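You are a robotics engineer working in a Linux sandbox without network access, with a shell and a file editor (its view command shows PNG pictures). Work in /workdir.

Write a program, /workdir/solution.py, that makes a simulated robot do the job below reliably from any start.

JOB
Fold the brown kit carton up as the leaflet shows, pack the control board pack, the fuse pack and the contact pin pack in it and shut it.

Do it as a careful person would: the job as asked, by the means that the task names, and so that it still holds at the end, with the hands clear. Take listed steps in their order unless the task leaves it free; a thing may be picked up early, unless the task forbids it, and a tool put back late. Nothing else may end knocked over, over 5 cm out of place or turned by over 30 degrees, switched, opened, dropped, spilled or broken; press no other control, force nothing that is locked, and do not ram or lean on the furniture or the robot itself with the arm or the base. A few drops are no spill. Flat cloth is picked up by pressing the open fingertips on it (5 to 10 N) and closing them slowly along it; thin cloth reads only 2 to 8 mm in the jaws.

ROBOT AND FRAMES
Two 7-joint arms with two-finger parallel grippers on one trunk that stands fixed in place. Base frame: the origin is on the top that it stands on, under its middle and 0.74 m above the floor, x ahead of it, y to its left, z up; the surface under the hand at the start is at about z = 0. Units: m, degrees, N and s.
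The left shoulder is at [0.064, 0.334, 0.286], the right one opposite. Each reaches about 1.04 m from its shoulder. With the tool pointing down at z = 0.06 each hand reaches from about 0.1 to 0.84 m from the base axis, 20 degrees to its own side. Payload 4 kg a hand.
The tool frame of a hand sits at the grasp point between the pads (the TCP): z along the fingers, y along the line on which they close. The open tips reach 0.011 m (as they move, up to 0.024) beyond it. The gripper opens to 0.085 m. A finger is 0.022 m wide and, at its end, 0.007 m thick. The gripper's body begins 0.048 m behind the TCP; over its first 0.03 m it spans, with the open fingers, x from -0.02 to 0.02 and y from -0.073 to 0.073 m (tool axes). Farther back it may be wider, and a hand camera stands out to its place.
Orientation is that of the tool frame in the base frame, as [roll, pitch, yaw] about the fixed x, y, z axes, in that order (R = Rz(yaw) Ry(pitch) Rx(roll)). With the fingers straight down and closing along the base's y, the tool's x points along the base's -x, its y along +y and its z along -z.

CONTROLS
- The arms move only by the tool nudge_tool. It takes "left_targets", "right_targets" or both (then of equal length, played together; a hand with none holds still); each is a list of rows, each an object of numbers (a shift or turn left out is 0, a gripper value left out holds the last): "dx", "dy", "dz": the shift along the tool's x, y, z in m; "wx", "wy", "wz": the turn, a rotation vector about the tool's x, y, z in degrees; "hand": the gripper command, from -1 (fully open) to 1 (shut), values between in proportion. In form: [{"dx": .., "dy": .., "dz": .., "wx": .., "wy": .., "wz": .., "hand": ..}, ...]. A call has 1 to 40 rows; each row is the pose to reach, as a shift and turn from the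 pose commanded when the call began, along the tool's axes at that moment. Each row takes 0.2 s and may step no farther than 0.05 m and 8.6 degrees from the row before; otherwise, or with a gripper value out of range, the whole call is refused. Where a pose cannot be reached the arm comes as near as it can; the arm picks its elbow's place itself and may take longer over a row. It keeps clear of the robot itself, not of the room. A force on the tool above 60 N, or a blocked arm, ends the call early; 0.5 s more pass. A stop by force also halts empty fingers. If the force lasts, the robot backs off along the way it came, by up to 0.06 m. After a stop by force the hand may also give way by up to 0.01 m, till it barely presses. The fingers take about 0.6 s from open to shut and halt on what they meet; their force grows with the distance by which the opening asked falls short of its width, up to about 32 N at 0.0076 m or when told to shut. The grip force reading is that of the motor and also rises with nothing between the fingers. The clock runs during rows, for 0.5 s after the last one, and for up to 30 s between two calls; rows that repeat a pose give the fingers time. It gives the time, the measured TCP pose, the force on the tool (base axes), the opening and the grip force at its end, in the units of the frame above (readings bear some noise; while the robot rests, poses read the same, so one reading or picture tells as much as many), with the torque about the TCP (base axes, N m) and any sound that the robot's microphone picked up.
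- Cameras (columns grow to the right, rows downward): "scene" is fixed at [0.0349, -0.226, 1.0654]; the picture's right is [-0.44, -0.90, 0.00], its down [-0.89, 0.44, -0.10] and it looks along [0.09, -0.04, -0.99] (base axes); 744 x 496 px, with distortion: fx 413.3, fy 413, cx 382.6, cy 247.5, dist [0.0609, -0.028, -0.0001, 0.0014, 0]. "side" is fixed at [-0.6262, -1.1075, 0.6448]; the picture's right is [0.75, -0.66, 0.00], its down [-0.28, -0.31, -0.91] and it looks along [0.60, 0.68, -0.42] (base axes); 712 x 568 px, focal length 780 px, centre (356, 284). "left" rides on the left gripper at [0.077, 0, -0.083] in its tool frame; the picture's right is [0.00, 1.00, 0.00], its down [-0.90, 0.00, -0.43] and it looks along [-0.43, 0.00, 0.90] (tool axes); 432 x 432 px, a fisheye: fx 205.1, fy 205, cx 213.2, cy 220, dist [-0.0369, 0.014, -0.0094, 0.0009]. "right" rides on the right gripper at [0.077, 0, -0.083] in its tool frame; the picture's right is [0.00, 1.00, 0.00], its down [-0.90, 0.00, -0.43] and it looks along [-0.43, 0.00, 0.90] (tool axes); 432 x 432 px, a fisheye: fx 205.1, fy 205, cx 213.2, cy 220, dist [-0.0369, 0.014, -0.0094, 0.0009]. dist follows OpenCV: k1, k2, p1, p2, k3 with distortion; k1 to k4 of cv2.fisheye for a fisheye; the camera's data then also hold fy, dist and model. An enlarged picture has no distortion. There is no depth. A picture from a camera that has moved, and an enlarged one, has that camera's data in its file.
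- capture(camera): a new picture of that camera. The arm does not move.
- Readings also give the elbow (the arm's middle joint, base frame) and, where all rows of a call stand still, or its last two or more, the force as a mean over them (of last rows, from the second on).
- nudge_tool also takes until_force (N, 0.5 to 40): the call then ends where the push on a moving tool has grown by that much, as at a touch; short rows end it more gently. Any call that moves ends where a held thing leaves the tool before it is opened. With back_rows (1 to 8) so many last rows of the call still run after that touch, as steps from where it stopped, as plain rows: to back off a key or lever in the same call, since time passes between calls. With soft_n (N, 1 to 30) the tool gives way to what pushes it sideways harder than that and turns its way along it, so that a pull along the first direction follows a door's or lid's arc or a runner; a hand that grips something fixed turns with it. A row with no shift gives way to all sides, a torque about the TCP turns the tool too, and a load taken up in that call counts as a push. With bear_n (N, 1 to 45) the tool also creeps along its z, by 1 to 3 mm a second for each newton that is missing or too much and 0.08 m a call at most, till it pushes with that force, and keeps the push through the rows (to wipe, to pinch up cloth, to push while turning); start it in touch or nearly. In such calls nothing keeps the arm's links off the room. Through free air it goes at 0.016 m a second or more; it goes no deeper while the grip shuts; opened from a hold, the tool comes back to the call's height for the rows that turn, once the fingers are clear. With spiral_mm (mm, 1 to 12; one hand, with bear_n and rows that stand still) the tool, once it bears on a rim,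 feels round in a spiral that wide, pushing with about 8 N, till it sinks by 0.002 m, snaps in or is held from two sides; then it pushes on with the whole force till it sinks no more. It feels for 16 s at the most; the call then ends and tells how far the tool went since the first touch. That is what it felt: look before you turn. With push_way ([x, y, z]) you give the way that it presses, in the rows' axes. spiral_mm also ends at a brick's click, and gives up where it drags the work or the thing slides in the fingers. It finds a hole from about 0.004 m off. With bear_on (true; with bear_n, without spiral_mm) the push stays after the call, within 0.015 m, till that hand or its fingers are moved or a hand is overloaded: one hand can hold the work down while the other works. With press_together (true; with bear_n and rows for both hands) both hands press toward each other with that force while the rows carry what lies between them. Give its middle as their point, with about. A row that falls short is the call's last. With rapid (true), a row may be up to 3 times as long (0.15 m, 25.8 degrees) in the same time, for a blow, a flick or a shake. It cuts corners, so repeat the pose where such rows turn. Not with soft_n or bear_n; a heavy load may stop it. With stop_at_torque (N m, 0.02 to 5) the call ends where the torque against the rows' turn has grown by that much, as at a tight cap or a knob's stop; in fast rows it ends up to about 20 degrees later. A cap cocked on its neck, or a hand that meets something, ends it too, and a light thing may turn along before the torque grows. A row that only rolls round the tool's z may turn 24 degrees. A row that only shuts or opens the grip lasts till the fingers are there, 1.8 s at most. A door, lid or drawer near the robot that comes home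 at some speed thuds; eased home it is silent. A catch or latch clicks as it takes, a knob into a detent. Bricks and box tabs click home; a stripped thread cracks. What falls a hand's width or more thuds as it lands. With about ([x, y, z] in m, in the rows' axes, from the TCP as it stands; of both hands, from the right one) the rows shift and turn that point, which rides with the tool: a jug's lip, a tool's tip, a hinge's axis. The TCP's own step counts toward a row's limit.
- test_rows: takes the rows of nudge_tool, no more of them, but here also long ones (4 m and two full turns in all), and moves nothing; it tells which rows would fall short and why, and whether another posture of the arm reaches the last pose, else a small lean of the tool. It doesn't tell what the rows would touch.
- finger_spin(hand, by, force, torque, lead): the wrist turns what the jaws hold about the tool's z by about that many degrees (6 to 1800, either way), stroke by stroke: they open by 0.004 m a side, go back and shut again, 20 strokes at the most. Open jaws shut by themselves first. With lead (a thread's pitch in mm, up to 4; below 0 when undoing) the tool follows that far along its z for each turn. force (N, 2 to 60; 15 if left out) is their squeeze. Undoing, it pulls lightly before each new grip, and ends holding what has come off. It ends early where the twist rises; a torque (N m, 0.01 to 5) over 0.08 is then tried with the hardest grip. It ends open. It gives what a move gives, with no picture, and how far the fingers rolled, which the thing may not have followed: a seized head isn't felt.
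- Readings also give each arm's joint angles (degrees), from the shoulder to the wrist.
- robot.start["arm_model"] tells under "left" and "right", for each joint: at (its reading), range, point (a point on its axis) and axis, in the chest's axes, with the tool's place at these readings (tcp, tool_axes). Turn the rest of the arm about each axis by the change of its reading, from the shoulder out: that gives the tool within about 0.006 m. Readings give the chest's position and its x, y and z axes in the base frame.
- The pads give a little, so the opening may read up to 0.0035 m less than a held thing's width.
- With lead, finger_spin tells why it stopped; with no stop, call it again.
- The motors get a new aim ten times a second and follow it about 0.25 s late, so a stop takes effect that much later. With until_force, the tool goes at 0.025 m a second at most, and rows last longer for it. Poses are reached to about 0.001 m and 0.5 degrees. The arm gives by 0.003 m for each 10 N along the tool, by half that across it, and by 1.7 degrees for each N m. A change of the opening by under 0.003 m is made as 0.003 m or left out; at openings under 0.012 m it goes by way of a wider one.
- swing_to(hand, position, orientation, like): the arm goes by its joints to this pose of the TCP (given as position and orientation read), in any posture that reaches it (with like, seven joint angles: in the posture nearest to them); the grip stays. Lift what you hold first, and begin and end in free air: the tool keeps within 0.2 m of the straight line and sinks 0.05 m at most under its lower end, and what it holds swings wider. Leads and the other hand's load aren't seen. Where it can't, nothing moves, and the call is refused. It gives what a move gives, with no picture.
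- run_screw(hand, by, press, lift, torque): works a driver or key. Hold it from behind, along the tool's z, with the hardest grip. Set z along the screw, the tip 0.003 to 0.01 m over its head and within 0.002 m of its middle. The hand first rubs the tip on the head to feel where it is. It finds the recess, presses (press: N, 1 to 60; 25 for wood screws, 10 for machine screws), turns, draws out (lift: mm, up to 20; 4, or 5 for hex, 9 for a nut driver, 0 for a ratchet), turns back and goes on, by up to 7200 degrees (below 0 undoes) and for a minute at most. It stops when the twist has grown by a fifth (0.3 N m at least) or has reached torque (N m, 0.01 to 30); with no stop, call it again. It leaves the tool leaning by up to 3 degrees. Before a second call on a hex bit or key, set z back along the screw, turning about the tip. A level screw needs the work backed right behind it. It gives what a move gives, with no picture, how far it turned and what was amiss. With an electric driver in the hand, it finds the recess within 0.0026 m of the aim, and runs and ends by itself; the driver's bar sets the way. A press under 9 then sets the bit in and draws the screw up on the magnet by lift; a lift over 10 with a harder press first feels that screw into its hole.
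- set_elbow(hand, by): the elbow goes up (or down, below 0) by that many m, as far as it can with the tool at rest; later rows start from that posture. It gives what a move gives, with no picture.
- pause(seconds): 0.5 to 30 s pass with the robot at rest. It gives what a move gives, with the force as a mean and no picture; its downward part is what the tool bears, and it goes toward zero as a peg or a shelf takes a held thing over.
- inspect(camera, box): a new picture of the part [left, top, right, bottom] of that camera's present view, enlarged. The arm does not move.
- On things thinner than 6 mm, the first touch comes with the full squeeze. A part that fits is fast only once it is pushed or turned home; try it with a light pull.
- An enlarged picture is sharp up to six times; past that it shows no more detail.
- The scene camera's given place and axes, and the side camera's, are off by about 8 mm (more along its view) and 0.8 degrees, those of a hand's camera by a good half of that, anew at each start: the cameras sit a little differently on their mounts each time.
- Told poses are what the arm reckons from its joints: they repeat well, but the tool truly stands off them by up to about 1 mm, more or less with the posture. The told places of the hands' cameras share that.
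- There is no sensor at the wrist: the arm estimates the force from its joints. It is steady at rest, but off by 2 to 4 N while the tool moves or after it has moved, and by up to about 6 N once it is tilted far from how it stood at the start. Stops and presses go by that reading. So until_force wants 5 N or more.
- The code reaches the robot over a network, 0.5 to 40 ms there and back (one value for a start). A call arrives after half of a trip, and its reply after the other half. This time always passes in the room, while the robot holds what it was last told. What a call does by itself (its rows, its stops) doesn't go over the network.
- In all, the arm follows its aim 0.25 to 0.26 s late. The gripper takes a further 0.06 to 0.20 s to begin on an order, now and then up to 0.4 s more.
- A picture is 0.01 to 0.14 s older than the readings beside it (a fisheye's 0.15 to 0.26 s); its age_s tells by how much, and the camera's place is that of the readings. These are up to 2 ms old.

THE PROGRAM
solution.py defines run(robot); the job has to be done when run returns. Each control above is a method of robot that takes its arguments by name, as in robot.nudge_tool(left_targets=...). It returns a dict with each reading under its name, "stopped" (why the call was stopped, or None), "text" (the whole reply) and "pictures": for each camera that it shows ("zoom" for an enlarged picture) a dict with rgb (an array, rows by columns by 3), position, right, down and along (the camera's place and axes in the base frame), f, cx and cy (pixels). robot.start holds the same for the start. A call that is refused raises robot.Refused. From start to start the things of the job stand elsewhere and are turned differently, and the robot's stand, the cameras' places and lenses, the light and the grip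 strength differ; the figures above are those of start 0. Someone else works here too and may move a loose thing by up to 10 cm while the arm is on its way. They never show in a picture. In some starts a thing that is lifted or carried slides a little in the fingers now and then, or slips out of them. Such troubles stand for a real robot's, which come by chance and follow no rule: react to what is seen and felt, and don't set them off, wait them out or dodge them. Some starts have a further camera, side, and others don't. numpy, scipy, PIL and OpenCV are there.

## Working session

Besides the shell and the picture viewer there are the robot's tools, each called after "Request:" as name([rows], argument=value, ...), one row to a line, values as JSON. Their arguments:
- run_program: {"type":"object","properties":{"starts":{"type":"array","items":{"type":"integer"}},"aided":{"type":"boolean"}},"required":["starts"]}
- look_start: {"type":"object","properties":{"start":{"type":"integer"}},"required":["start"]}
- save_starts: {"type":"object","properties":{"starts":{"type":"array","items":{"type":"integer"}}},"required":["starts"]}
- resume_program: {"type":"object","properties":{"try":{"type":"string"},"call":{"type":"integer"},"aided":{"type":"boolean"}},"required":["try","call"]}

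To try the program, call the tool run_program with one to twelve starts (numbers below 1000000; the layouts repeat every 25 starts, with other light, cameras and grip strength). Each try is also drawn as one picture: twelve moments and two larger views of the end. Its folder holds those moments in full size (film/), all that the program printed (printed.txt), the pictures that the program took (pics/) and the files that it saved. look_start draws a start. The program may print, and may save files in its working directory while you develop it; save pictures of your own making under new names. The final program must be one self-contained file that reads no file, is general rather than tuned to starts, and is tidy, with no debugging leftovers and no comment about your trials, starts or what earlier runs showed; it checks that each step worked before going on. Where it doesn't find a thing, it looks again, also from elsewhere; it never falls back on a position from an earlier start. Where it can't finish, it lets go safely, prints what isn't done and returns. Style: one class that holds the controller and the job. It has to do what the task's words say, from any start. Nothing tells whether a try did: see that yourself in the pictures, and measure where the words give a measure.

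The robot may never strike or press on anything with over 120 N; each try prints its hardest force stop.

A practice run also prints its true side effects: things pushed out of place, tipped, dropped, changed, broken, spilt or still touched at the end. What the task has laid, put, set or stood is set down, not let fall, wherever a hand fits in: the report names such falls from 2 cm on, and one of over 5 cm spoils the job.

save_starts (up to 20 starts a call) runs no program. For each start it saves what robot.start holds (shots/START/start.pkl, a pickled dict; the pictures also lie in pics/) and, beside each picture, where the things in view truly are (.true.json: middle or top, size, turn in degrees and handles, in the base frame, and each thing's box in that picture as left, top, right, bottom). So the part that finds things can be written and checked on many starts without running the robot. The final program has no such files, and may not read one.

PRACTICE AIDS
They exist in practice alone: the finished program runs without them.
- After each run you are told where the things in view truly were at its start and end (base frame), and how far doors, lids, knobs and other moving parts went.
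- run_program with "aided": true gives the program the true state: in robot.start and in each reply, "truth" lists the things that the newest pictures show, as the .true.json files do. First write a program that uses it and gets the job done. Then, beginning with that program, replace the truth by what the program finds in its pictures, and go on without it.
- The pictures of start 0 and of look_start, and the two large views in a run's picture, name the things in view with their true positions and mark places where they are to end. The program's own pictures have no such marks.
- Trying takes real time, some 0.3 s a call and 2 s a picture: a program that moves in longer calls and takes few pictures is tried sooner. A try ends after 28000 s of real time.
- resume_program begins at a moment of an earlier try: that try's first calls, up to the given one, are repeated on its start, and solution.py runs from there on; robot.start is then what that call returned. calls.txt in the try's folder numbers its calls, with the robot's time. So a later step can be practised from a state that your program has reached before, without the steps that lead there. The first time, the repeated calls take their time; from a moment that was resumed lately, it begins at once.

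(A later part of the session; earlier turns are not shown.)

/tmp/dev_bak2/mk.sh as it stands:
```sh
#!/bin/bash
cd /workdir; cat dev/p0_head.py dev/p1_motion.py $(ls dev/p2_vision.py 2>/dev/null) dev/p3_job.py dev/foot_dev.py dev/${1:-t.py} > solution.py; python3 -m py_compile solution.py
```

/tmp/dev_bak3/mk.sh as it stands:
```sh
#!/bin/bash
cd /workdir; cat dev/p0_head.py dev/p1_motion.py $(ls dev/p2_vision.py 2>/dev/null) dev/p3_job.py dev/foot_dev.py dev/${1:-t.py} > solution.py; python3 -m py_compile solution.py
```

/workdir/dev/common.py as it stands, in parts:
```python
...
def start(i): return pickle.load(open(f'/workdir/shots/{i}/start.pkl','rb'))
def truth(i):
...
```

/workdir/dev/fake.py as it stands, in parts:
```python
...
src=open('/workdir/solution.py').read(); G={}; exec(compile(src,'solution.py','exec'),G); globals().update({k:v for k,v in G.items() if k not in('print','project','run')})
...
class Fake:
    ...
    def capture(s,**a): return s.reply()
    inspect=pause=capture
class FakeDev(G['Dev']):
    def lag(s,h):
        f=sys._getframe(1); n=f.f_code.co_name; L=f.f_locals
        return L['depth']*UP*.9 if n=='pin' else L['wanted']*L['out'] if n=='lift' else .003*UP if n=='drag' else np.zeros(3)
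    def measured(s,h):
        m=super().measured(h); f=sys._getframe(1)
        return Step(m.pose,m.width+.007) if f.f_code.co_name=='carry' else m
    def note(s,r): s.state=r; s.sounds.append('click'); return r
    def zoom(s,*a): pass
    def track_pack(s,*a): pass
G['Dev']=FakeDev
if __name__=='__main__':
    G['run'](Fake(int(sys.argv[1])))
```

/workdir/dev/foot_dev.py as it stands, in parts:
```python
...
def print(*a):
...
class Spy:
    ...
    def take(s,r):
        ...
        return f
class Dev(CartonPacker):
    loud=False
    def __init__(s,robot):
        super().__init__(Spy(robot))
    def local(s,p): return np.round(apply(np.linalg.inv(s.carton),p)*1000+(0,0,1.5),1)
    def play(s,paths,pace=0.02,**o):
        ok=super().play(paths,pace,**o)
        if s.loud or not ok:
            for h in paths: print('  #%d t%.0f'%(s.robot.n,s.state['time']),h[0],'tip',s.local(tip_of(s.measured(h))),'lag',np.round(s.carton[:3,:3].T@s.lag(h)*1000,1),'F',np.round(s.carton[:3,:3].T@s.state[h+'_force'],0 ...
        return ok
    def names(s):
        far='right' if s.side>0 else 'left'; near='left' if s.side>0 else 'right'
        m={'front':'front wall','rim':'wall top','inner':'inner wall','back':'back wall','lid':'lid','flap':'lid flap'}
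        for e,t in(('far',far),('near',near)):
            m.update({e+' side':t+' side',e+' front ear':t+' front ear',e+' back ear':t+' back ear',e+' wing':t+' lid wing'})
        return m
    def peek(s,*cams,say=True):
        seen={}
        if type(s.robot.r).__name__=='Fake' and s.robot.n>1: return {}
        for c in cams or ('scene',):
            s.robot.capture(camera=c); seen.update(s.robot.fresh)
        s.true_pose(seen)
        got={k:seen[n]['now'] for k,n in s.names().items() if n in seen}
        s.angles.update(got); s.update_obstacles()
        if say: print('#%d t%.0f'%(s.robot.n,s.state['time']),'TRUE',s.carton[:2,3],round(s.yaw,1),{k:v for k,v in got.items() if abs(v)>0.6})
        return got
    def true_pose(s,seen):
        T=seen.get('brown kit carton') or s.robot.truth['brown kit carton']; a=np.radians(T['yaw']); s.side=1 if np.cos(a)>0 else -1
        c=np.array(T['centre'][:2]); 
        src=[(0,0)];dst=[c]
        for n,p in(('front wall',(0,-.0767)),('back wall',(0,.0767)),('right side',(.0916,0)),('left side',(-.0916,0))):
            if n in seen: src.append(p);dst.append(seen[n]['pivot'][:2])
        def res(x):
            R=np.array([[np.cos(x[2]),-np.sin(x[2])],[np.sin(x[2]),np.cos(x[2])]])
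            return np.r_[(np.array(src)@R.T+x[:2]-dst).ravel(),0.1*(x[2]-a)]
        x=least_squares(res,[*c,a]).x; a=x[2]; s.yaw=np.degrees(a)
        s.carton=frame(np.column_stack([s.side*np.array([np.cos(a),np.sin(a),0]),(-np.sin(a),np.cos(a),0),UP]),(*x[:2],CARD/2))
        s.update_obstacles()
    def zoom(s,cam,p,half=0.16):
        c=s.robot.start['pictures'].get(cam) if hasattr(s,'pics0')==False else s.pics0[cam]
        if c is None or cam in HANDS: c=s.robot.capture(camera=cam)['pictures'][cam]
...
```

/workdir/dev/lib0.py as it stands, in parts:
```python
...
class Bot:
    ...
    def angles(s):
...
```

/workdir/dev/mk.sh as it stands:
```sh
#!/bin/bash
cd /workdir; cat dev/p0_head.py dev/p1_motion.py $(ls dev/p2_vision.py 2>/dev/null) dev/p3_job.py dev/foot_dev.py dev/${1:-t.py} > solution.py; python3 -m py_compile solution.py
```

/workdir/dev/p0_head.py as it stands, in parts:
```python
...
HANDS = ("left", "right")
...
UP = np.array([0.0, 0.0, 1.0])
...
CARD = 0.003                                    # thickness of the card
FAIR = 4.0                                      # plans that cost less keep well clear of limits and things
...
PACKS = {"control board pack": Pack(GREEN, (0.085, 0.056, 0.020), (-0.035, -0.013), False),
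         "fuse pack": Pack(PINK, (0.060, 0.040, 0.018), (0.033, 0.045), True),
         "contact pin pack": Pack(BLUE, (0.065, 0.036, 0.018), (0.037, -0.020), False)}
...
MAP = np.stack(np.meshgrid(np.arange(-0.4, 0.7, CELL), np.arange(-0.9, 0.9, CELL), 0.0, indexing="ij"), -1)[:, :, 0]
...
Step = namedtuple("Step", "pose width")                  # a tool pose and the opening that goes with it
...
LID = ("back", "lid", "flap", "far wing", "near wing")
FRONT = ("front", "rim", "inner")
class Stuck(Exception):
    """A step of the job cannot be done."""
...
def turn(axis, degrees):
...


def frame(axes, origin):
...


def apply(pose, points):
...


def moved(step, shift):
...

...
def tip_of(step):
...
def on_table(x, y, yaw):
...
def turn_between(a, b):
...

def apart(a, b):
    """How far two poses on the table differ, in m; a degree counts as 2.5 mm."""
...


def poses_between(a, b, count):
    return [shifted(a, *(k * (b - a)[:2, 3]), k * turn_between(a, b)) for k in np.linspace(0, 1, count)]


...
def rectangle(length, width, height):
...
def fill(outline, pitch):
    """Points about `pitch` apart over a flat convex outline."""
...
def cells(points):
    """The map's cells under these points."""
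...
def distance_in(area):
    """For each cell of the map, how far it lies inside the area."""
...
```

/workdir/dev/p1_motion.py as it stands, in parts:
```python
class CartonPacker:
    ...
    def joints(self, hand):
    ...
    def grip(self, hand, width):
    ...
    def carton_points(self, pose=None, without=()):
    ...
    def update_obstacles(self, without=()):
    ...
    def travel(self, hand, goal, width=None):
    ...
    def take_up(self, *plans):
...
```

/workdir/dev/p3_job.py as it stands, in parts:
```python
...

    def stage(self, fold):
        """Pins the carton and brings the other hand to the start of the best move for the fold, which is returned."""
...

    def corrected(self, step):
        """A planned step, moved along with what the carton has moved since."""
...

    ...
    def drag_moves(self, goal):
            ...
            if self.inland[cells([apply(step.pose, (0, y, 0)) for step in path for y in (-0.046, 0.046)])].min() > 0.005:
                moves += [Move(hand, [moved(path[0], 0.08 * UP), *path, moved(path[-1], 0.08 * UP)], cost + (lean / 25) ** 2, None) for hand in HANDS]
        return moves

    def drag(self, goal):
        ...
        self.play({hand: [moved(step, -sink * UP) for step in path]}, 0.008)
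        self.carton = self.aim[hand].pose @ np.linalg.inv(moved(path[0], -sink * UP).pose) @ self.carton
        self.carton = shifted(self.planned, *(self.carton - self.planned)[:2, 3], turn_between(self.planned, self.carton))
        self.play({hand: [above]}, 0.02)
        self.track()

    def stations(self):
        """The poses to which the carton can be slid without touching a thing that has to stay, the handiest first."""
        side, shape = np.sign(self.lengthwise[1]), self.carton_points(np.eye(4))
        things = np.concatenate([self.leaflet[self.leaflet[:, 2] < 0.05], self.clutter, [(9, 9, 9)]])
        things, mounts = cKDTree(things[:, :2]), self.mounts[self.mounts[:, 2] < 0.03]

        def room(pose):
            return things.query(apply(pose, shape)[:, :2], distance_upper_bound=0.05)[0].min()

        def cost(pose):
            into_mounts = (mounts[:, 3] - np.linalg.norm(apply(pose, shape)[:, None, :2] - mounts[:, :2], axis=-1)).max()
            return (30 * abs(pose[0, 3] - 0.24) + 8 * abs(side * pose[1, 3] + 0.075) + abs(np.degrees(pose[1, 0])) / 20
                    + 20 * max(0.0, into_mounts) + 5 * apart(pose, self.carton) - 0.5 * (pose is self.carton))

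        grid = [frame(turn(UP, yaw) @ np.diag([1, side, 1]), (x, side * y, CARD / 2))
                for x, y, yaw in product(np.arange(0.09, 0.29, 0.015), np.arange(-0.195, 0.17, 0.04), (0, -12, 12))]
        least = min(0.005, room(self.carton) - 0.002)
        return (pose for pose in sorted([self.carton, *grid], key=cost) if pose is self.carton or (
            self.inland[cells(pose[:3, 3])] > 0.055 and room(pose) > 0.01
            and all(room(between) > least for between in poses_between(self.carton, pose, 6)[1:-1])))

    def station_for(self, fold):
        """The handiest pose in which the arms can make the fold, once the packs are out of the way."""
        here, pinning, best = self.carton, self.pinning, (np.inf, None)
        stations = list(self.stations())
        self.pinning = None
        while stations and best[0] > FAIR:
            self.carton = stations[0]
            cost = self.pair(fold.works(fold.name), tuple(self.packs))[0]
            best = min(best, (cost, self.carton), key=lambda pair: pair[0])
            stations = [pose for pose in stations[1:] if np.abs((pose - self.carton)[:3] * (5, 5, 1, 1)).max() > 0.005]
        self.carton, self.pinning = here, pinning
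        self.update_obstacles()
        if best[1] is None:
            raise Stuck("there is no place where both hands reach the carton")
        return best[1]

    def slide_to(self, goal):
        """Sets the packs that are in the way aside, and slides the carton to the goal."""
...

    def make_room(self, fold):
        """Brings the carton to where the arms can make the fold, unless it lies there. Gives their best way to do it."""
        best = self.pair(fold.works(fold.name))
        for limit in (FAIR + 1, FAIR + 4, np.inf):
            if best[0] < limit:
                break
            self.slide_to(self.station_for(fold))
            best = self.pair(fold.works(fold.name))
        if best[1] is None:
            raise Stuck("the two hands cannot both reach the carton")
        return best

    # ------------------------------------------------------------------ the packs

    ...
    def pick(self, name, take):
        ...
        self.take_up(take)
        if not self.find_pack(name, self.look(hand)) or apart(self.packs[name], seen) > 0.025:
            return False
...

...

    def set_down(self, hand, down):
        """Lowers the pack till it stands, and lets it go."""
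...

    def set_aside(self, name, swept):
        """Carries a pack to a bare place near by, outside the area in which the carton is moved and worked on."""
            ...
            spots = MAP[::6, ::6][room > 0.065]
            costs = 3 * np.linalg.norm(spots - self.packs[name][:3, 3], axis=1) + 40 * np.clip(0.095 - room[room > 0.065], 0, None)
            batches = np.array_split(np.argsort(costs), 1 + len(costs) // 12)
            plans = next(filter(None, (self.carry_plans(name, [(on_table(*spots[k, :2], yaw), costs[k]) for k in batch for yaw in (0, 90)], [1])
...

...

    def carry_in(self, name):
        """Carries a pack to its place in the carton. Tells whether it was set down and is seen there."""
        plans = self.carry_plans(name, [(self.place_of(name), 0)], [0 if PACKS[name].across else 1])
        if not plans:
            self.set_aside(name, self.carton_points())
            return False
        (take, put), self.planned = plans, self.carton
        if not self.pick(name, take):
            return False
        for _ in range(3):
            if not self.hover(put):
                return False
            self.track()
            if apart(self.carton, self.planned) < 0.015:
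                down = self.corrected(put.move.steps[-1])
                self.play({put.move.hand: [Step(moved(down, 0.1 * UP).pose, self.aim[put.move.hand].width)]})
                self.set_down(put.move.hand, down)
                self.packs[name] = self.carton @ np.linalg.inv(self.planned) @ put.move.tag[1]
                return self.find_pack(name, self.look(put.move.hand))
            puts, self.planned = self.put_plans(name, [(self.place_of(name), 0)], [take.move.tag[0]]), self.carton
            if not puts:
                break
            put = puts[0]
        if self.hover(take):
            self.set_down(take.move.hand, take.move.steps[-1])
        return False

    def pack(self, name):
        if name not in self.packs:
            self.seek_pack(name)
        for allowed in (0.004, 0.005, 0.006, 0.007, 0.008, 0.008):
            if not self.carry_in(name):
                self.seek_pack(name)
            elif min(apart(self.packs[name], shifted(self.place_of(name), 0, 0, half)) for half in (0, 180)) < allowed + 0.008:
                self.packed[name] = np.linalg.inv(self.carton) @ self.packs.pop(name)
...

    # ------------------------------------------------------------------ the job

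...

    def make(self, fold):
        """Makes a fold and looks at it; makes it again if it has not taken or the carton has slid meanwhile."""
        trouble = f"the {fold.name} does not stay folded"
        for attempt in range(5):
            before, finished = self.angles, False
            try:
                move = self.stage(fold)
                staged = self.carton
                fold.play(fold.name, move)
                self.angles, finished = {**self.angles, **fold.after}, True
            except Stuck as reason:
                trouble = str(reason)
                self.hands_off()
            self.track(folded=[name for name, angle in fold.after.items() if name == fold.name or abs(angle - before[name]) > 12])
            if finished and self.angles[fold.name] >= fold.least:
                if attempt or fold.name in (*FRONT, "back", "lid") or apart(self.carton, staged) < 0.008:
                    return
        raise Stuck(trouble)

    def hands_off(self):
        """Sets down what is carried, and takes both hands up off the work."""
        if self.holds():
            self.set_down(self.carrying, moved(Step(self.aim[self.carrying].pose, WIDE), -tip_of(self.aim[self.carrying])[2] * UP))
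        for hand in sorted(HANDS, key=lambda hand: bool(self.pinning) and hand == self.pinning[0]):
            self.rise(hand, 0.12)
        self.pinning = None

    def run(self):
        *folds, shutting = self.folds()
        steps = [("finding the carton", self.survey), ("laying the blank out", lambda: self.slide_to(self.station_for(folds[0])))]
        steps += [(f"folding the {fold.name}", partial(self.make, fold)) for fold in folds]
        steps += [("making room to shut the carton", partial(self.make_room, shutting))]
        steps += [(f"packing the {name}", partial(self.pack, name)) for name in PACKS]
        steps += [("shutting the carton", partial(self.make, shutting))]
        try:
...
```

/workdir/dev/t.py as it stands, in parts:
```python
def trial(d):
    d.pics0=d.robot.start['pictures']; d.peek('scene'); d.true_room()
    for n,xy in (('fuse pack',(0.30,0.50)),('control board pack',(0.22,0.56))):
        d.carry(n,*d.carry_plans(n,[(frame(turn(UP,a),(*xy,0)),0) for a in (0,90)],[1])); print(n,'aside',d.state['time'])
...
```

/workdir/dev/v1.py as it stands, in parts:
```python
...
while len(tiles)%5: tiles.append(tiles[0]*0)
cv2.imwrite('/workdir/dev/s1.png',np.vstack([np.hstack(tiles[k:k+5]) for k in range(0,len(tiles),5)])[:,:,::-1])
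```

```bash
cd /workdir/dev; cat > ed.py <<'E'
def sub(f,a,b,n=1):
    s=open(f).read(); assert s.count(a)>=1,(f,a); open(f,'w').write(s.replace(a,b) if n==0 else s.replace(a,b,n))
def between(f,a,b,new):
    s=open(f).read(); i=s.index(a); j=s.index(b,i) if b else len(s); open(f,'w').write(s[:i]+new+s[j:])
H,M,V,J,D=['/workdir/dev/'+f for f in('p0_head.py','p1_motion.py','p2_vision.py','p3_job.py','foot_dev.py')]
E
python3 - <<'E'
from ed import *
between(H,'def apart(','def poses_between','''def apart(a, b, lever=0.15):
    """How far two poses on the table differ, in m; a turn counts with this lever."""
    return max(np.linalg.norm((a - b)[:2, 3]), lever * np.radians(abs(turn_between(a, b))))


''')
between(J,'    def stage(self','    def corrected(','''    def stage(self, plan, pin):
        """Pins the carton and brings the other hand to the start of its move. Tells whether all is ready for it."""
        self.planned = self.carton
        if pin:
            self.unpin()
            self.take_up(pin, plan)
            self.track()
            if apart(self.carton, self.planned) > 0.015:
                return False
            self.pin(pin.move)
        elif not self.travel(plan.move.hand, plan.joints[0], plan.move.steps[0].width):
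            return False
        self.track()
        return apart(self.carton, self.planned) < 0.015

''')
sub(J,'cost + (lean / 25) ** 2, None) for hand in HANDS]','cost + (lean / 25) ** 2, goal) for hand in HANDS]')
between(J,'        self.carton = self.aim[hand].pose @ np.linalg.inv(moved','    def slide_to(','''        self.play({hand: [above]}, 0.02)
        self.carton = plan.move.tag
        self.track()

    def stations(self):
        """The poses to which the carton can be slid without touching a thing that has to stay, and how unhandy each is."""
        side, shape = np.sign(self.lengthwise[1]), self.carton_points(np.eye(4))[::2]
        things = np.concatenate([self.leaflet[self.leaflet[:, 2] < 0.05], self.clutter, [(9, 9, 9)]])
        things, mounts = cKDTree(things[:, :2]), self.mounts[self.mounts[:, 2] < 0.03]

        def room(pose):
            return things.query(apply(pose, shape)[:, :2], distance_upper_bound=0.03)[0].min()

        def cost(pose):
            into_mounts = (mounts[:, 3] - np.linalg.norm(apply(pose, shape)[:, None, :2] - mounts[:, :2], axis=-1)).max()
            return (30 * abs(pose[0, 3] - 0.24) + 8 * abs(side * pose[1, 3] + 0.075) + 4 * abs(pose[1, 0])
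                    + 20 * max(0.0, into_mounts) + 5 * apart(pose, self.carton) - 0.5 * (pose is self.carton))

        grid = [frame(turn(UP, yaw) @ np.diag([1, side, 1]), (x, side * y, CARD / 2))
                for x, y, yaw in product(np.arange(0.09, 0.29, 0.015), np.arange(-0.195, 0.17, 0.04), (0, -12, 12))]
        least = min(0.007, room(self.carton) - 0.002)
        poses = [self.carton] + [pose for pose in grid if self.inland[cells(pose[:3, 3])] > 0.055 and room(pose) > 0.012
                                 and all(room(between) > least for between in poses_between(self.carton, pose, 6)[1:-1])]
        return poses, np.array([cost(pose) for pose in poses])

    def station_for(self, fold):
        """The handiest pose in which the arms can make the fold, once the packs are out of the way."""
        here, pinning, best = self.carton, self.pinning, (np.inf, None)
        poses, costs = self.stations()
        places, self.pinning = np.array(poses)[:, :2, 3], None
        for tried in range(min(50, len(poses))):
            k = costs.argmin()
            self.carton, costs[k] = poses[k], np.inf
            costs += 1.5 * np.exp(-(((places - places[k]) / (0.02, 0.06)) ** 2).sum(1))
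            best = min(best, (self.pair(fold.works(fold.name), tuple(self.packs))[0], self.carton), key=lambda pair: pair[0])
            if best[0] < FAIR + tried / 6:
                break
        self.carton, self.pinning = here, pinning
        self.update_obstacles()
        if best[1] is None:
            raise Stuck("there is no place where both hands reach the carton")
        return best[1]

''')
between(J,'    def make_room(','    # ------------------------------------------------------------------ the packs','''    def make_room(self, fold):
        """Brings the carton to where the arms can make the fold, unless it lies there. Gives the two arms' plans."""
        cost, plan, pin = self.pair(fold.works(fold.name))
        for limit in (FAIR + 1, FAIR + 8, np.inf):
            if cost < limit:
                break
            self.slide_to(self.station_for(fold))
            cost, plan, pin = self.pair(fold.works(fold.name))
        if plan is None:
            raise Stuck("the two hands cannot both reach the carton")
        return plan, pin

''')
sub(J,'apart(self.packs[name], seen) > 0.025','apart(self.packs[name], seen, 0.05) > 0.012')
between(J,'    def set_down(','    def set_aside(','''    def set_down(self, hand, down, leeway=0.06):
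        """Lowers the pack till it stands and lets it go, unless it meets something more than `leeway` too early."""
        shut = self.aim[hand].width
        self.play({hand: [Step(moved(down, 0.06 * UP).pose, shut)]}, 0.02)
        self.play({hand: [Step(moved(down, -0.002 * UP).pose, shut)]}, 0.005, until_force=10)
        if (self.measured(hand).pose - down.pose)[2, 3] < leeway:
            self.carrying = None
            self.grip(hand, down.width)
        self.rise(hand, 0.11)

''')
between(J,'    def carry_in(','    # ------------------------------------------------------------------ the job','''    def carry_in(self, name):
        """Carries a pack to its place in the carton. Tells whether it was set down and is seen there."""
        plans = self.carry_plans(name, [(self.place_of(name), 0)], [0 if PACKS[name].across else 1])
        if not plans:
            self.set_aside(name, self.carton_points())
            return False
        (take, put), hand, self.planned = plans, plans[0].move.hand, self.carton
        if not self.pick(name, take):
            return False
        while put and self.hover(put):
            self.track()
            if apart(self.carton, self.planned) < 0.015:
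                self.set_down(hand, self.corrected(put.move.steps[-1]), 0.014)
                if not self.holds():
                    self.packs[name] = self.place_of(name)
                    return self.find_pack(name, self.look(hand))
                break
            put, self.planned = next(iter(self.put_plans(name, [(self.place_of(name), 0)], [take.move.tag[0]])), None), self.carton
        if self.holds() and self.hover(take):
            self.set_down(hand, take.move.steps[-1])
        return False

    def pack(self, name):
        if name not in self.packs:
            self.seek_pack(name)
        for allowed in (0.004, 0.005, 0.006, 0.007, 0.008, 0.008):
            if not self.carry_in(name):
                self.seek_pack(name)
            elif apart(self.packs[name], self.place_of(name), 0.03) < allowed:
                self.packed[name] = np.linalg.inv(self.carton) @ self.packs.pop(name)
                return self.update_obstacles()
        raise Stuck(f"the {name} does not get to its place")

''')
between(J,'    def make(self','    def run(self','''    def make(self, fold):
        """Makes a fold and looks at it; makes it again if it has not taken, or if the carton slid away under the hand."""
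        trouble, may_slide = "the carton does not stay in its place", fold.name in (*FRONT, *LID[:2])
        for _ in range(6):
            plan, pin = self.make_room(fold)
            before, finished = self.angles, False
            try:
                if not self.stage(plan, pin):
                    self.unpin()
                    continue
                staged = self.carton
                fold.play(fold.name, plan.move)
                self.angles, finished, trouble = {**self.angles, **fold.after}, True, f"the {fold.name} does not stay folded"
            except Stuck as reason:
                trouble = str(reason)
                self.hands_off()
            self.track(folded=[name for name, angle in fold.after.items() if name == fold.name or abs(angle - before[name]) > 12])
            if finished and self.angles[fold.name] >= fold.least:
                if may_slide or apart(self.carton, staged) < 0.008:
                    return
                may_slide = True
                self.unpin()
        raise Stuck(trouble)

    def hands_off(self):
        """Sets down what is carried, and takes both hands up off the work."""
        if self.holds():
            now = self.measured(self.carrying)
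            self.set_down(self.carrying, moved(Step(now.pose, now.width + 0.012), (0.004 - tip_of(now)[2]) * UP), np.inf)
        for hand in sorted(HANDS, key=lambda hand: bool(self.pinning) and hand == self.pinning[0]):
            self.rise(hand, 0.12)
        self.pinning = None

''')
between(D,'class Dev(',None,'''class Dev(CartonPacker):
    loud=False; rescue=True; watch=None; show=()
    def __init__(s,robot):
        super().__init__(Spy(robot)); s.pics0=robot.start['pictures']; s.records=[]; s.aided=bool(robot.start.get('truth')); s.c0=_t.process_time()
    def T(s): return '#%d t%.0f c%.0f'%(s.robot.n,s.state['time'],_t.process_time()-s.c0)
    def local(s,p): return np.round(apply(np.linalg.inv(s.carton),p)*1000+(0,0,1.5),1)
    def play(s,paths,pace=0.02,**o):
        ok=super().play(paths,pace,**o)
        if s.loud or not ok:
            for h in paths: print('  '+s.T(),h[0],'tip',s.local(tip_of(s.measured(h))),'lag',np.round(s.carton[:3,:3].T@s.lag(h)*1000,1),'F',np.round(s.carton[:3,:3].T@s.state[h+'_force'],0),'w',s.state[h+'_grip_width'],'' if ok else 'SHORT')
        return ok
    def names(s,side):
        far='right' if side>0 else 'left'; near='left' if side>0 else 'right'
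        m={'front':'front wall','rim':'wall top','inner':'inner wall','back':'back wall','lid':'lid','flap':'lid flap'}
        for e,t in(('far',far),('near',near)):
            m.update({e+' side':t+' side',e+' front ear':t+' front ear',e+' back ear':t+' back ear',e+' wing':t+' lid wing'})
        return m
    def look(s,*cams):
        out=[]
        for c in cams:
            v=super().look(c)[0]; s.seen.update(s.robot.fresh); out.append(v)
            s.shots.append(dict(n=s.robot.n,camera=c,joints={h:s.state[h+'_joint angles'] for h in HANDS},widths={h:s.aim[h].width for h in HANDS}))
        return out
    seen={}; shots=[]
    def true_state(s):
        seen=s.seen; T=seen.get('brown kit carton')
        if not T: return None,{}
        a=np.radians(T['yaw']); side=1 if np.cos(a)>0 else -1; c=np.array(T['centre'][:2]); src=[(0,0)];dst=[c]
        for n,p in(('front wall',(0,-.0767)),('back wall',(0,.0767)),('right side',(.0916,0)),('left side',(-.0916,0))):
            if n in seen: src.append(p);dst.append(seen[n]['pivot'][:2])
        def res(x):
            R=np.array([[np.cos(x[2]),-np.sin(x[2])],[np.sin(x[2]),np.cos(x[2])]])
            return np.r_[(np.array(src)@R.T+x[:2]-dst).ravel(),0.1*(x[2]-a)]
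        x=least_squares(res,[*c,a]).x; a=x[2]
        return frame(np.column_stack([side*np.array([np.cos(a),np.sin(a),0]),(-np.sin(a),np.cos(a),0),UP]),(*x[:2],CARD/2)),{k:seen[n]['now'] for k,n in s.names(side).items() if n in seen}
    def report(s,what,folded=(),failed=False):
        pose,ang=s.true_state()
        if pose is None: print(s.T(),what,s.carton[:2,3],{k:round(s.angles[k]) for k in folded}); return
        e=np.round((s.carton-pose)[:2,3]*1000,1); y=turn_between(pose,s.carton)
        off={k:(round(s.angles[k]),round(v)) for k,v in ang.items() if k in folded or abs(s.angles[k]-v)>(14 if 'ear' in k or k in('rim','inner') else 5)}
        bad=failed or apart(pose,s.carton)>0.004 or any(abs(a-b)>20 for k,(a,b) in off.items() if k not in('rim','inner'))
        if bad or off or apart(pose,s.carton)>0.0015 or what!='track': print(s.T(),'BADVISION' if bad else '',what,pose[:2,3].round(3),'%.0f'%np.degrees(pose[1,0]),'err',e,'%.1f'%y,off or '','shots%d'%len(s.shots) if len(s.shots)>2 else '')
        if bad and s.rescue: s.carton=pose; s.angles={**s.angles,**ang}; s.update_obstacles()
        return pose,ang
    def track(s,cameras=HANDS,folded=()):
        s.seen={}; s.shots=[]; rec=dict(n=s.robot.n,carton=s.carton,angles=s.angles,folded=list(folded),errors=dict(s.camera_errors),casts=dict(s.casts),shots=s.shots); failed=False; old=s.carton
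        try: super().track(cameras,folded)
        except Stuck as e:
            print(s.T(),'TRACK FAILED',e); failed=True
            if not(s.aided and s.rescue): raise
        finally:
            rec['got']=(s.carton,s.angles); rec['truth']=s.true_state(); s.records.append(rec); _p.dump(s.records,open('records.pkl','wb'))
        s.report('moved%.0f'%(1000*apart(old,s.carton)) if apart(old,s.carton)>0.005 else 'track',folded,failed)
    def survey(s):
        try: super().survey()
        except Stuck as e:
            print('SURVEY FAILED',e); raise
        s.report('survey'); print('  cams',{k:np.r_[v[:3]*1000,np.degrees(v[3:])].round(1).tolist() for k,v in s.camera_errors.items()},'packs',list(s.packs))
        _p.dump({k:getattr(s,k) for k in('bare','inland','open','clutter','leaflet','packs','carton','camera_errors')},open('map.pkl','wb'))
    def find_pack(s,name,views):
        ok=super().find_pack(name,views); t=s.robot.truth.get(name)
        if ok and t and len(views)==1:
            e=(s.packs[name][:2,3]-t['centre'][:2])*1000; y=(turn_between(np.eye(4),s.packs[name])-t['yaw']+90)%180-90
            if np.abs(e).max()>1.5 or abs(y)>2: print('  pack err',name[:4],views[0].camera,e.round(1),'%.1f'%y)
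        if not ok: print(s.T(),'pack not seen',name[:4],[v.camera for v in views][:3])
        return ok
    def zoom(s,cam,p,half=0.16):
        c=s.pics0.get(cam) or s.pics0['scene']; cam=cam if cam in s.pics0 else 'scene'
        q=(np.array(p)-c['position'])@np.array([c['right'],c['down'],c['along']]).T
        u,v,w=c['cx']+c['f']*q[0]/q[2],c['cy']+c['f']*q[1]/q[2],c['f']*half/q[2]; H,W=c['rgb'].shape[:2]
        s.robot.inspect(camera=cam,box=[int(max(0,u-w)),int(max(0,v-.75*w)),int(min(W-1,u+w)),int(min(H-1,v+.75*w))])
    def stage(s,plan,pin):
        z=lambda st:' '.join('%.1f'%v for v in s.carton[:3,:2].T@st.pose[:3,2])+' '+'uv'[int(abs(s.lengthwise@st.pose[:3,1])>.7)]
        print(s.T(),'==',s.now,plan.move.hand[0],z(plan.move.steps[0]),'c%.1f'%plan.cost,*(('pin',pin.move.tag[:2],z(pin.move.steps[0]),'c%.1f'%pin.cost) if pin else ()))
        return super().stage(plan,pin)
    def make(s,fold):
        s.now=fold.name; super().make(fold); s.save()
    def save(s): _p.dump({k:getattr(s,k) for k in STATE},open('state%d.pkl'%s.robot.n,'wb'))
    def load(s,path):
        for k,v in _p.load(open(path,'rb')).items(): setattr(s,k,v)
        s.pics0={'scene':s.robot.capture(camera='scene')['pictures']['scene']}; s.aided=True; s.update_obstacles()
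    def hands_off(s):
        e=_s.exc_info()[1]
        if e: print(s.T(),'TROUBLE',e)
        super().hands_off()
    def station_for(s,fold):
        p=super().station_for(fold); print(s.T(),'station',fold.name,p[:2,3].round(3),'%.0f'%np.degrees(p[1,0]),'here' if p is s.carton else ''); return p
    def set_aside(s,name,swept):
        super().set_aside(name,swept); print(s.T(),'aside',name[:4],s.packs[name][:2,3].round(2))
    def pack(s,name):
        super().pack(name); print(s.T(),'packed',name[:4],(s.packed[name][:2,3]*1000).round(0)); s.save()
STATE=('aim','pinning','carrying','carton','planned','angles','leaflet','clutter','packs','packed','casts','camera_errors','bare','inland','open')
import pickle as _p, sys as _s
def run(robot):
    d=Dev(robot)
    try: trial(d)
    except Stuck as e: print('STUCK',e)
    except Exception:
        import traceback; print(traceback.format_exc())
    print(d.T(),'END')
''')
open('t.py','w').write('def trial(d):\n    d.run()\n')
s=open('fake.py').read(); i=s.index('class FakeDev')
open('fake.py','w').write(s[:i]+'''class FakeDev(G['Dev']):
    def lag(s,h):
        f=sys._getframe(1); n=f.f_code.co_name; L=f.f_locals
        return L['depth']*UP*.9 if n=='pin' else L['wanted']*L['out'] if n=='lift' else .003*UP if n=='drag' else np.zeros(3)
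    def measured(s,h):
        m=super().measured(h); f=sys._getframe(1)
        return Step(m.pose,m.width+.008) if f.f_code.co_name in('pick','holds') else m
    def note(s,r): s.state=r; s.sounds.append('click'); return r
    def zoom(s,*a): pass
    def save(s): pass
    def look(s,*c): return []
    def track(s,*a,**k): s.update_obstacles()
    def find_pack(s,n,v): return True
    def survey(s):
        T=s.robot.r.T; s.seen=T; s.carton,_=s.true_state(); s.clear_view()
        def put(t): return on_table(*t['centre'][:2],t['yaw'])
        i=s.robot.r.i
        for j in range(i%25,200,25):
            if os.path.exists('/workdir/shots/%d'%j): T={**truth(j),**T}
        s.packs={n:put(T[n]) for n in PACKS if n in T}
        V=[s.view_of('scene',s.robot.start['pictures']['scene'])]; s.find_leaflet(V); s.map_table(V)
        cl=[np.zeros((0,3))]; away=np.ones(MAP.shape[:2],bool)
        for n,t in T.items():
            if 'size' not in t or 'carton' in n or n=='inside' or n in PACKS: continue
            x,y,z=t['size']; P=apply(put(t),fill(rectangle(x,y,0.02),0.005)); away[cells(P)]=False
            if n=='leaflet': x/=2;y/=2; s.leaflet=apply(put(t),fill(np.array([(-x,-y,0),(x,-y,0),(x,-y+.135,z),(-x,-y+.135,z)]),0.015))
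            else: cl.append(P[::4])
        for x,y in((0,0),(.064,.334),(.064,-.334)): away[np.linalg.norm(MAP[...,:2]-(x,y),axis=-1)<.06]=False
        s.clutter=np.concatenate(cl); s.open=distance_in(away); s.update_obstacles()
        print('start',s.carton[:2,3].round(2),'%.0f'%np.degrees(s.carton[1,0]),'side',np.sign(s.lengthwise[1]),{n[:4]:p[:2,3].round(2).tolist() for n,p in s.packs.items()})
    def stage(s,plan,pin):
        s.costs=getattr(s,'costs','')+' %s:%.1f'%(''.join(w[0] for w in s.now.split()),plan.cost+(pin.cost if pin else 0))
        if os.environ.get('V'): return super().stage(plan,pin)
        return CartonPacker.stage(s,plan,pin)
    def run(s):
        super().run(); print(getattr(s,'costs',''))
G['Dev']=FakeDev
if __name__=='__main__':
    for i in eval(sys.argv[1]):
        print('-----',i); f=Fake(i); f.i=i; G['run'](f); sys.stdout.flush()
''')
E
./mk.sh; export OMP_NUM_THREADS=1 OPENBLAS_NUM_THREADS=1; (timeout 500 python3 fake.py '[5]' > /tmp/f5.txt 2>&1 &  V=1 timeout 500 python3 fake.py '[0]' > /tmp/f0.txt 2>&1; wait); cat /tmp/f5.txt /tmp/f0.txt
```

```text
----- 5
start [ 0.22 -0.13] -3 side 1.0 {'cont': [0.28, -0.44], 'fuse': [0.32, 0.27]}
#2 t3 c3 station far side [ 0.24  -0.075] 0 
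#16 t25 c4 aside cont [0.23 0.42]
#28 t43 c5 aside fuse [0.11 0.51]
#210 t348 c28 packed cont [-35. -13.]
#221 t364 c28 aside fuse [0.17 0.51]
#234 t383 c28 packed fuse [33. 45.]
#246 t400 c28 packed cont [ 37. -20.]
 fs:1.4 ns:3.4 ffe:1.0 fbe:1.0 nfe:1.5 nbe:2.5 i:2.2 f:0.3 r:0.4 f:1.0 nw:1.0 fw:2.5 b:2.2 l:2.8
#265 t438 c30 END
----- 0
start [ 0.04 -0.16] -18 side -1.0 {'cont': [0.18, 0.04], 'fuse': [0.21, -0.62]}
#2 t3 c2 station far side [0.15  0.075] 0 
#14 t19 c3 aside cont [0.53 0.03]
#28 t44 c5 == far side l 0.1 -0.0 v c0.7 pin (np.float64(-0.06), 0) 0.4 0.4 v c1.3
#44 t69 c6 == near side r -0.1 0.0 v c0.8 pin (np.float64(0.06), -0.045) -0.4 -0.4 v c2.2
#57 t91 c7 == far front ear r 0.0 0.0 u c1.3 pin (0.03, 0.045) 0.4 -0.4 u c0.6
#66 t108 c8 == far back ear l 0.0 0.0 v c0.3 pin (-0.03, -0.045) 0.3 0.0 v c0.3
#77 t128 c9 == near front ear r 0.0 0.0 v c2.1 pin (0, 0.1) -0.4 0.4 v c1.5
#86 t144 c13 station near back ear [0.18  0.035] 0 
#94 t155 c14 == near back ear l 0.0 -0.2 u c2.8 pin (0.03, -0.045) -0.4 -0.4 v c0.9
#104 t174 c15 == inner r 0.0 -0.2 u c0.6 pin (0, 0.15) 0.5 0.0 u c1.2
#117 t195 c15 == front r 0.0 -0.2 u c0.6
#126 t212 c16 == rim r 0.0 -0.1 v c0.5
#136 t234 c17 == flap l -0.0 0.1 u c0.7 pin (0.04, 0) 0.5 0.0 u c1.0
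#149 t256 c17 == near wing l -0.1 0.0 v c0.4 pin (np.float64(0.05), 0.21) -0.5 0.0 u c0.7
#167 t289 c24 station far wing [0.195 0.155] 0 
#176 t303 c25 == far wing r 0.1 -0.0 v c0.3 pin (np.float64(-0.05), 0.24) 0.5 0.0 v c3.0
#190 t325 c26 == back r 0.0 -0.3 u c1.2 pin (0, -0.078) -0.4 0.6 v c1.5
#220 t366 c28 packed cont [-35. -13.]
#234 t386 c28 packed fuse [33. 45.]
#245 t403 c28 packed cont [ 37. -20.]
#245 t403 c28 == lid r -0.4 -0.3 v c3.3 pin (0.03, -0.078) -0.4 0.6 u c0.8
 fs:2.0 ns:2.9 ffe:1.9 fbe:0.6 nfe:3.6 nbe:3.7 i:1.8 f:0.6 r:0.5 f:1.7 nw:1.0 fw:3.3 b:2.7 l:4.1
#264 t441 c29 END
```

```bash
cd /workdir/dev; python3 - <<'E'
from ed import *
sub(D,'name[:4]','name.split()[-2]',0); sub('fake.py','n[:4]','n.split()[-2]',0)
sub(D,"pin.move.tag[:2],","'%.2f,%.2f'%pin.move.tag[:2],")
sub(J,'''            costs = 3 * np.linalg.norm(spots - self.packs[name][:3, 3], axis=1) + 40 * np.clip(0.095 - room[room > 0.065], 0, None)
''','''            to_arm = np.min([np.linalg.norm(spots[:, :2] - arm["points"][0, :2], axis=1) for arm in self.arms.values()], axis=0)
            costs = (3 * np.linalg.norm(spots - self.packs[name][:3, 3], axis=1) + 40 * np.clip(0.09 - room[room > 0.065], 0, None)
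                     + 30 * np.clip(0.26 - to_arm, 0, None))
''')
E
./mk.sh; export OMP_NUM_THREADS=1 OPENBLAS_NUM_THREADS=1; (timeout 570 python3 fake.py 'range(1,25,2)' > /tmp/f1.txt 2>&1 &  timeout 570 python3 fake.py 'range(2,25,2)' > /tmp/f0.txt 2>&1; wait); cat /tmp/f1.txt /tmp/f0.txt | grep -v packed | cut -c1-200
```

```text
----- 1
start [0.16 0.15] 4 side 1.0 {'board': [0.09, 0.58], 'fuse': [0.27, 0.56], 'pin': [0.15, -0.26]}
#2 t2 c2 station far side [ 0.24  -0.075] 0 
Stopped, since no hand can set the contact pin pack aside. Not done: laying the blank out, folding the far side, folding the near side, folding the far front ear, folding the far back ear, folding the

#4 t4 c3 END
----- 3
start [0.08 0.16] -11 side 1.0 {'board': [0.25, 0.54], 'fuse': [0.12, 0.58], 'pin': [0.22, -0.21]}
#2 t3 c2 station far side [ 0.24  -0.075] 0 
#16 t20 c3 aside pin [-0.16 -0.18]
 fs:1.4 ns:3.4 ffe:1.0 fbe:1.0 nfe:1.5 nbe:2.5 i:2.2 f:0.3 r:0.4 f:1.0 nw:1.0 fw:2.5 b:2.2 l:2.8
#241 t405 c22 END
----- 5
start [ 0.22 -0.13] -3 side 1.0 {'board': [0.2, 0.26], 'fuse': [0.32, 0.27], 'pin': [0.28, -0.44]}
#2 t3 c3 station far side [ 0.24  -0.075] 0 
#16 t24 c3 aside board [0.32 0.42]
#28 t44 c4 aside fuse [-0.13  0.51]
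 fs:1.5 ns:3.4 ffe:1.0 fbe:1.0 nfe:1.5 nbe:2.5 i:2.2 f:0.3 r:0.4 f:1.0 nw:1.0 fw:2.5 b:2.2 l:2.8
#251 t420 c25 END
----- 7
start [ 0.19 -0.02] -35 side 1.0 {'board': [0.25, 0.3], 'fuse': [0.08, 0.2], 'pin': [0.25, -0.28]}
#2 t3 c3 station far side [ 0.24  -0.075] 0 
#13 t18 c3 aside board [0.26 0.51]
Stopped, since no hand can set the fuse pack aside. Not done: laying the blank out, folding the far side, folding the near side, folding the far front ear, folding the far back ear, folding the near f

#15 t19 c3 END
----- 9
start [ 0.25 -0.14] 1 side 1.0 {'board': [0.27, 0.28], 'fuse': [0.08, 0.14], 'pin': [0.25, -0.38]}
#2 t4 c2 station far side [ 0.247 -0.14 ] 1 here
#15 t22 c3 aside fuse [-0.19  0.24]
#27 t38 c3 aside pin [ 0.29 -0.48]
 fs:1.2 ns:2.5 ffe:1.4 fbe:1.5 nfe:3.9 nbe:2.0 i:2.0 f:0.3 r:0.4 f:1.2 nw:1.2 fw:2.3 b:1.3 l:2.5
#253 t420 c18 END
----- 11
start [ 0.15 -0.16] -3 side -1.0 {'board': [0.26, -0.6], 'fuse': [0.1, -0.56], 'pin': [0.07, 0.09]}
#2 t3 c3 station far side [0.135 0.035] 0 
#15 t19 c4 aside pin [0.53 0.03]
#38 t62 c10 station near side [0.105 0.075] 0 
#60 t96 c12 station far front ear [0.135 0.075] 0 
#97 t157 c17 station near back ear [ 0.18  -0.045] -12 
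#153 t261 c21 station flap [0.18  0.075] -12 
#191 t328 c30 station far wing [0.12  0.155] 0 
#218 t369 c34 station back [ 0.18  -0.005] 0 
#240 t402 c40 station lid [0.18  0.155] 0 
 fs:2.3 ns:2.8 ffe:1.9 fbe:0.8 nfe:3.2 nbe:1.4 i:1.1 f:0.6 r:1.9 f:2.4 nw:2.7 fw:3.9 b:4.1 l:4.7
#306 t508 c43 END
----- 13
start [ 0.08 -0.16] -9 side -1.0 {'board': [0.24, -0.56], 'fuse': [0.13, -0.72], 'pin': [0.17, 0.13]}
#2 t3 c2 station far side [0.225 0.075] 0 
#15 t20 c3 aside pin [0.53 0.12]
#151 t266 c18 station far wing [0.24  0.155] 0 
 fs:1.8 ns:2.9 ffe:1.2 fbe:0.6 nfe:1.6 nbe:4.1 i:2.0 f:0.3 r:0.4 f:1.0 nw:1.0 fw:2.8 b:1.8 l:2.5
#244 t413 c22 END
----- 15
start [0.13 0.15] -4 side 1.0 {'board': [-0.01, 0.61], 'fuse': [0.2, 0.65], 'pin': [0.02, -0.12]}
#2 t3 c2 station far side [ 0.225 -0.075] 0 
#13 t18 c2 aside pin [-0.16 -0.18]
#35 t60 c11 station near side [ 0.195 -0.075] 0 
#88 t149 c18 station near back ear [ 0.225 -0.155] 0 
#157 t270 c24 station near wing [ 0.195 -0.075] 0 
#195 t335 c27 station back [ 0.225 -0.075] 0 
 fs:1.8 ns:2.9 ffe:1.0 fbe:0.7 nfe:2.3 nbe:3.1 i:2.2 f:0.3 r:0.4 f:1.3 nw:1.0 fw:3.0 b:2.2 l:3.7
#273 t454 c30 END
----- 17
start [ 0.06 -0.16] -14 side 1.0 {'board': [0.15, 0.22], 'fuse': [-0.0, 0.25], 'pin': [0.21, -0.36]}
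#2 t2 c3 station far side [ 0.24  -0.075] 0 
#15 t23 c3 aside board [-0.19  0.24]
#26 t37 c3 aside pin [ 0.26 -0.51]
Stopped, since an arm finds no free way to its work. Not done: laying the blank out, folding the far side, folding the near side, folding the far front ear, folding the far back ear, folding the near 

#29 t40 c5 END
----- 19
start [ 0.05 -0.16] 17 side -1.0 {'board': [-0.0, -0.6], 'fuse': [0.24, -0.62], 'pin': [0.08, 0.11]}
#2 t3 c2 station far side [0.195 0.075] -12 
#14 t20 c2 aside pin [0.53 0.15]
#83 t145 c11 station near back ear [0.225 0.155] -12 
#152 t262 c17 station near wing [0.21  0.075] -12 
#174 t299 c26 station far wing [0.18  0.195] 0 
 fs:1.5 ns:2.8 ffe:1.1 fbe:2.0 nfe:2.8 nbe:2.9 i:1.5 f:0.4 r:0.4 f:1.5 nw:2.0 fw:4.0 b:3.0 l:4.0
#270 t455 c31 END
----- 21
start [ 0.14 -0.17] 3 side 1.0 {'board': [0.07, 0.23], 'fuse': [0.29, 0.16], 'pin': [0.21, -0.43]}
#2 t2 c2 station far side [ 0.24  -0.075] 0 
#13 t19 c2 aside board [-0.13  0.15]
#28 t39 c3 aside fuse [-0.19  0.03]
Stopped, since an arm finds no free way to its work. Not done: packing the fuse pack, packing the contact pin pack, shutting the carton.
 fs:1.2 ns:3.4 ffe:1.0 fbe:1.0 nfe:1.5 nbe:2.5 i:2.2 f:0.3 r:0.4 f:1.0 nw:1.0 fw:2.5 b:2.2
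#224 t367 c23 END
----- 23
start [0.18 0.12] 25 side 1.0 {'board': [0.06, 0.55], 'fuse': [0.25, 0.55], 'pin': [0.22, -0.19]}
#2 t2 c2 station far side [ 0.24  -0.075] 0 
#15 t19 c3 aside pin [-0.16 -0.18]
 fs:1.3 ns:3.4 ffe:1.0 fbe:1.0 nfe:1.4 nbe:2.5 i:2.2 f:0.3 r:0.4 f:1.0 nw:1.0 fw:2.5 b:2.2 l:2.7
#242 t403 c22 END
----- 2
start [ 0.14 -0.16] -6 side -1.0 {'board': [0.08, -0.56], 'fuse': [0.18, -0.59], 'pin': [0.14, 0.14]}
#2 t2 c2 station far side [ 0.195 -0.045] 0 
#15 t22 c3 aside pin [ 0.32 -0.63]
#36 t58 c12 station near side [0.15  0.075] 0 
#91 t150 c19 station near back ear [ 0.195 -0.005] 0 
#156 t264 c24 station near wing [ 0.24  -0.005] -12 
#180 t301 c29 station far wing [0.165 0.075] 0 
#205 t341 c32 station back [ 0.225 -0.005] 0 
 fs:1.6 ns:3.2 ffe:1.9 fbe:0.6 nfe:3.7 nbe:1.9 i:1.8 f:0.3 r:0.4 f:1.9 nw:1.5 fw:4.0 b:2.9 l:3.8
#286 t468 c36 END
----- 4
start [0.2  0.12] 12 side -1.0 {'board': [0.17, -0.29], 'fuse': [0.02, -0.16], 'pin': [0.19, 0.46]}
#2 t3 c6 station far side [ 0.195 -0.005] 0 
Stopped, since no hand can set the control board pack aside. Not done: laying the blank out, folding the far side, folding the near side, folding the far front ear, folding the far back ear, folding t

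#4 t4 c6 END
----- 6
start [ 0.15 -0.15] -9 side -1.0 {'board': [0.15, -0.67], 'fuse': [0.08, -0.55], 'pin': [0.1, 0.18]}
#2 t2 c5 station far side [0.15  0.075] 0 
#16 t23 c6 aside pin [0.53 0.06]
#81 t140 c14 station near back ear [ 0.195 -0.005] 0 
#146 t254 c19 station near wing [0.195 0.075] 0 
#169 t292 c23 station far wing [0.165 0.075] 0 
#191 t327 c26 station back [ 0.24  -0.005] 0 
#239 t393 c28 aside fuse [ 0.08 -0.6 ]
 fs:2.3 ns:2.9 ffe:1.9 fbe:0.6 nfe:3.7 nbe:1.9 i:1.8 f:0.3 r:0.4 f:1.9 nw:1.0 fw:3.1 b:2.1 l:3.1
#283 t464 c30 END
----- 8
start [ 0.1  -0.16] 6 side -1.0 {'board': [0.27, -0.57], 'fuse': [0.04, -0.64], 'pin': [0.23, 0.12]}
#2 t2 c1 station far side [0.09  0.075] 0 
#16 t20 c2 aside pin [0.53 0.03]
#55 t90 c6 station far front ear [0.135 0.035] 0 
#75 t119 c14 station far back ear [ 0.105 -0.005] 0 
#95 t151 c17 station near front ear [0.135 0.035] 0 
#115 t184 c23 station near back ear [ 0.135 -0.045] 0 
#168 t277 c27 station flap [0.135 0.035] 0 
#208 t342 c32 station far wing [0.15  0.075] -12 
#246 t400 c37 station lid [0.135 0.195] 0 
#294 t471 c43 station lid [0.135 0.195] 0 here
 fs:2.4 ns:3.0 ffe:1.1 fbe:1.3 nfe:2.0 nbe:2.2 i:2.1 f:1.7 r:2.7 f:2.9 nw:1.0 fw:3.5 b:3.5 l:5.5
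#312 t508 c44 END
----- 10
start [ 0.03 -0.14] 3 side -1.0 {'board': [0.18, -0.57], 'fuse': [-0.01, -0.6], 'pin': [0.0, 0.18]}
#2 t3 c1 station far side [ 0.034 -0.142] 3 here
Stopped, since there is no place where both hands reach the carton. Not done: folding the far front ear, folding the far back ear, folding the near front ear, folding the near back ear, folding the in
 fs:2.4 ns:3.3
#36 t66 c4 END
----- 12
start [0.13 0.16] 9 side 1.0 {'board': [-0.01, 0.59], 'fuse': [0.2, 0.52], 'pin': [0.23, -0.24]}
#2 t3 c2 station far side [ 0.24  -0.075] 0 
#13 t17 c2 aside fuse [0.23 0.54]
#26 t35 c3 aside pin [-0.16 -0.18]
 fs:1.4 ns:3.4 ffe:1.0 fbe:1.0 nfe:1.5 nbe:2.5 i:2.2 f:0.3 r:0.4 f:1.0 nw:1.0 fw:2.5 b:2.2 l:2.8
#251 t421 c21 END
----- 14
start [0.11 0.17] -14 side 1.0 {'board': [0.1, 0.69], 'fuse': [0.25, 0.51], 'pin': [0.28, 0.03]}
#2 t3 c3 station far side [ 0.24  -0.075] 0 
#13 t17 c3 aside fuse [0.23 0.57]
#26 t35 c4 aside pin [-0.13 -0.09]
 fs:1.5 ns:3.4 ffe:1.0 fbe:1.0 nfe:1.5 nbe:2.5 i:2.2 f:0.3 r:0.4 f:1.0 nw:1.0 fw:2.5 b:2.2 l:2.8
#255 t427 c20 END
----- 16
start [ 0.23 -0.3 ] 14 side 1.0 {'board': [0.04, 0.13], 'fuse': [0.17, 0.08], 'pin': [0.1, -0.64]}
#2 t3 c2 station far side [ 0.24  -0.075] 0 
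#13 t19 c3 aside board [-0.16  0.18]
Stopped, since an arm finds no free way to its work. Not done: laying the blank out, folding the far side, folding the near side, folding the far front ear, folding the far back ear, folding the near 

#25 t35 c5 END
----- 18
start [0.09 0.14] 5 side 1.0 {'board': [0.05, 0.55], 'fuse': [0.19, 0.54], 'pin': [0.08, -0.17]}
#2 t2 c2 station far side [ 0.24  -0.075] 0 
#13 t18 c2 aside board [0.05 0.6 ]
#24 t35 c3 aside pin [-0.16 -0.18]
#46 t79 c11 station near side [ 0.21  -0.075] 0 
#101 t172 c16 station near back ear [ 0.24  -0.075] 0 
#169 t287 c22 station near wing [ 0.21  -0.075] 0 
 fs:1.6 ns:2.9 ffe:1.1 fbe:0.7 nfe:1.7 nbe:2.5 i:2.2 f:0.3 r:0.4 f:1.0 nw:0.9 fw:2.5 b:2.3 l:4.1
#282 t466 c27 END
----- 20
start [ 0.09 -0.15] -4 side -1.0 {'board': [0.28, -0.54], 'fuse': [0.12, -0.59], 'pin': [0.07, 0.19]}
#2 t2 c2 station far side [ 0.087 -0.152] -4 here
#2 t2 c5 station far side [ 0.087 -0.152] -4 here
#46 t80 c11 station far back ear [ 0.09  -0.005] 0 
#58 t97 c13 aside pin [0.53 0.09]
#76 t130 c16 station near front ear [0.105 0.075] 0 
#93 t158 c19 station near back ear [ 0.12  -0.045] 0 
#136 t232 c23 station rim [0.105 0.075] 0 
#191 t324 c29 station far wing [0.12  0.075] -12 
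#215 t362 c33 station back [0.135 0.155] -12 
Stopped, since there is no place where both hands reach the carton. Not done: making room to shut the carton, packing the control board pack, packing the fuse pack, packing the contact pin pack, shutt
 fs:3.6 ns:2.9 ffe:3.6 fbe:2.3 nfe:2.8 nbe:2.0 i:1.3 f:1.9 r:4.0 f:2.3 nw:1.0 fw:3.5 b:4.2
#240 t396 c51 END
----- 22
start [ 0.07 -0.16] 18 side -1.0 {'board': [0.16, -0.56], 'fuse': [0.06, -0.56], 'pin': [0.02, 0.2]}
#2 t3 c1 station far side [0.09  0.075] 0 
#17 t23 c2 aside pin [0.53 0.03]
#56 t93 c6 station far front ear [0.135 0.035] 0 
#96 t161 c13 station near back ear [ 0.135 -0.045] 0 
#149 t252 c18 station flap [0.135 0.075] 0 
#188 t317 c29 station far wing [0.15  0.075] -12 
#228 t375 c36 station lid [0.135 0.195] 0 
#276 t447 c42 station lid [0.135 0.195] 0 here
 fs:2.4 ns:3.0 ffe:1.1 fbe:3.6 nfe:2.7 nbe:2.2 i:2.1 f:1.7 r:2.7 f:1.8 nw:1.0 fw:2.7 b:3.5 l:5.5
#294 t483 c43 END
----- 24
start [ 0.27 -0.3 ] 0 side 1.0 {'board': [0.16, 0.13], 'fuse': [0.28, 0.15], 'pin': [0.19, -0.57]}
#2 t3 c3 station far side [ 0.24  -0.075] 0 
#13 t18 c3 aside board [-0.16  0.18]
#28 t39 c4 aside fuse [-0.19  0.06]
 fs:1.3 ns:3.4 ffe:1.0 fbe:1.0 nfe:1.4 nbe:2.5 i:2.2 f:0.3 r:0.4 f:1.0 nw:1.0 fw:2.5 b:2.2 l:2.8
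#257 t427 c23 END
```

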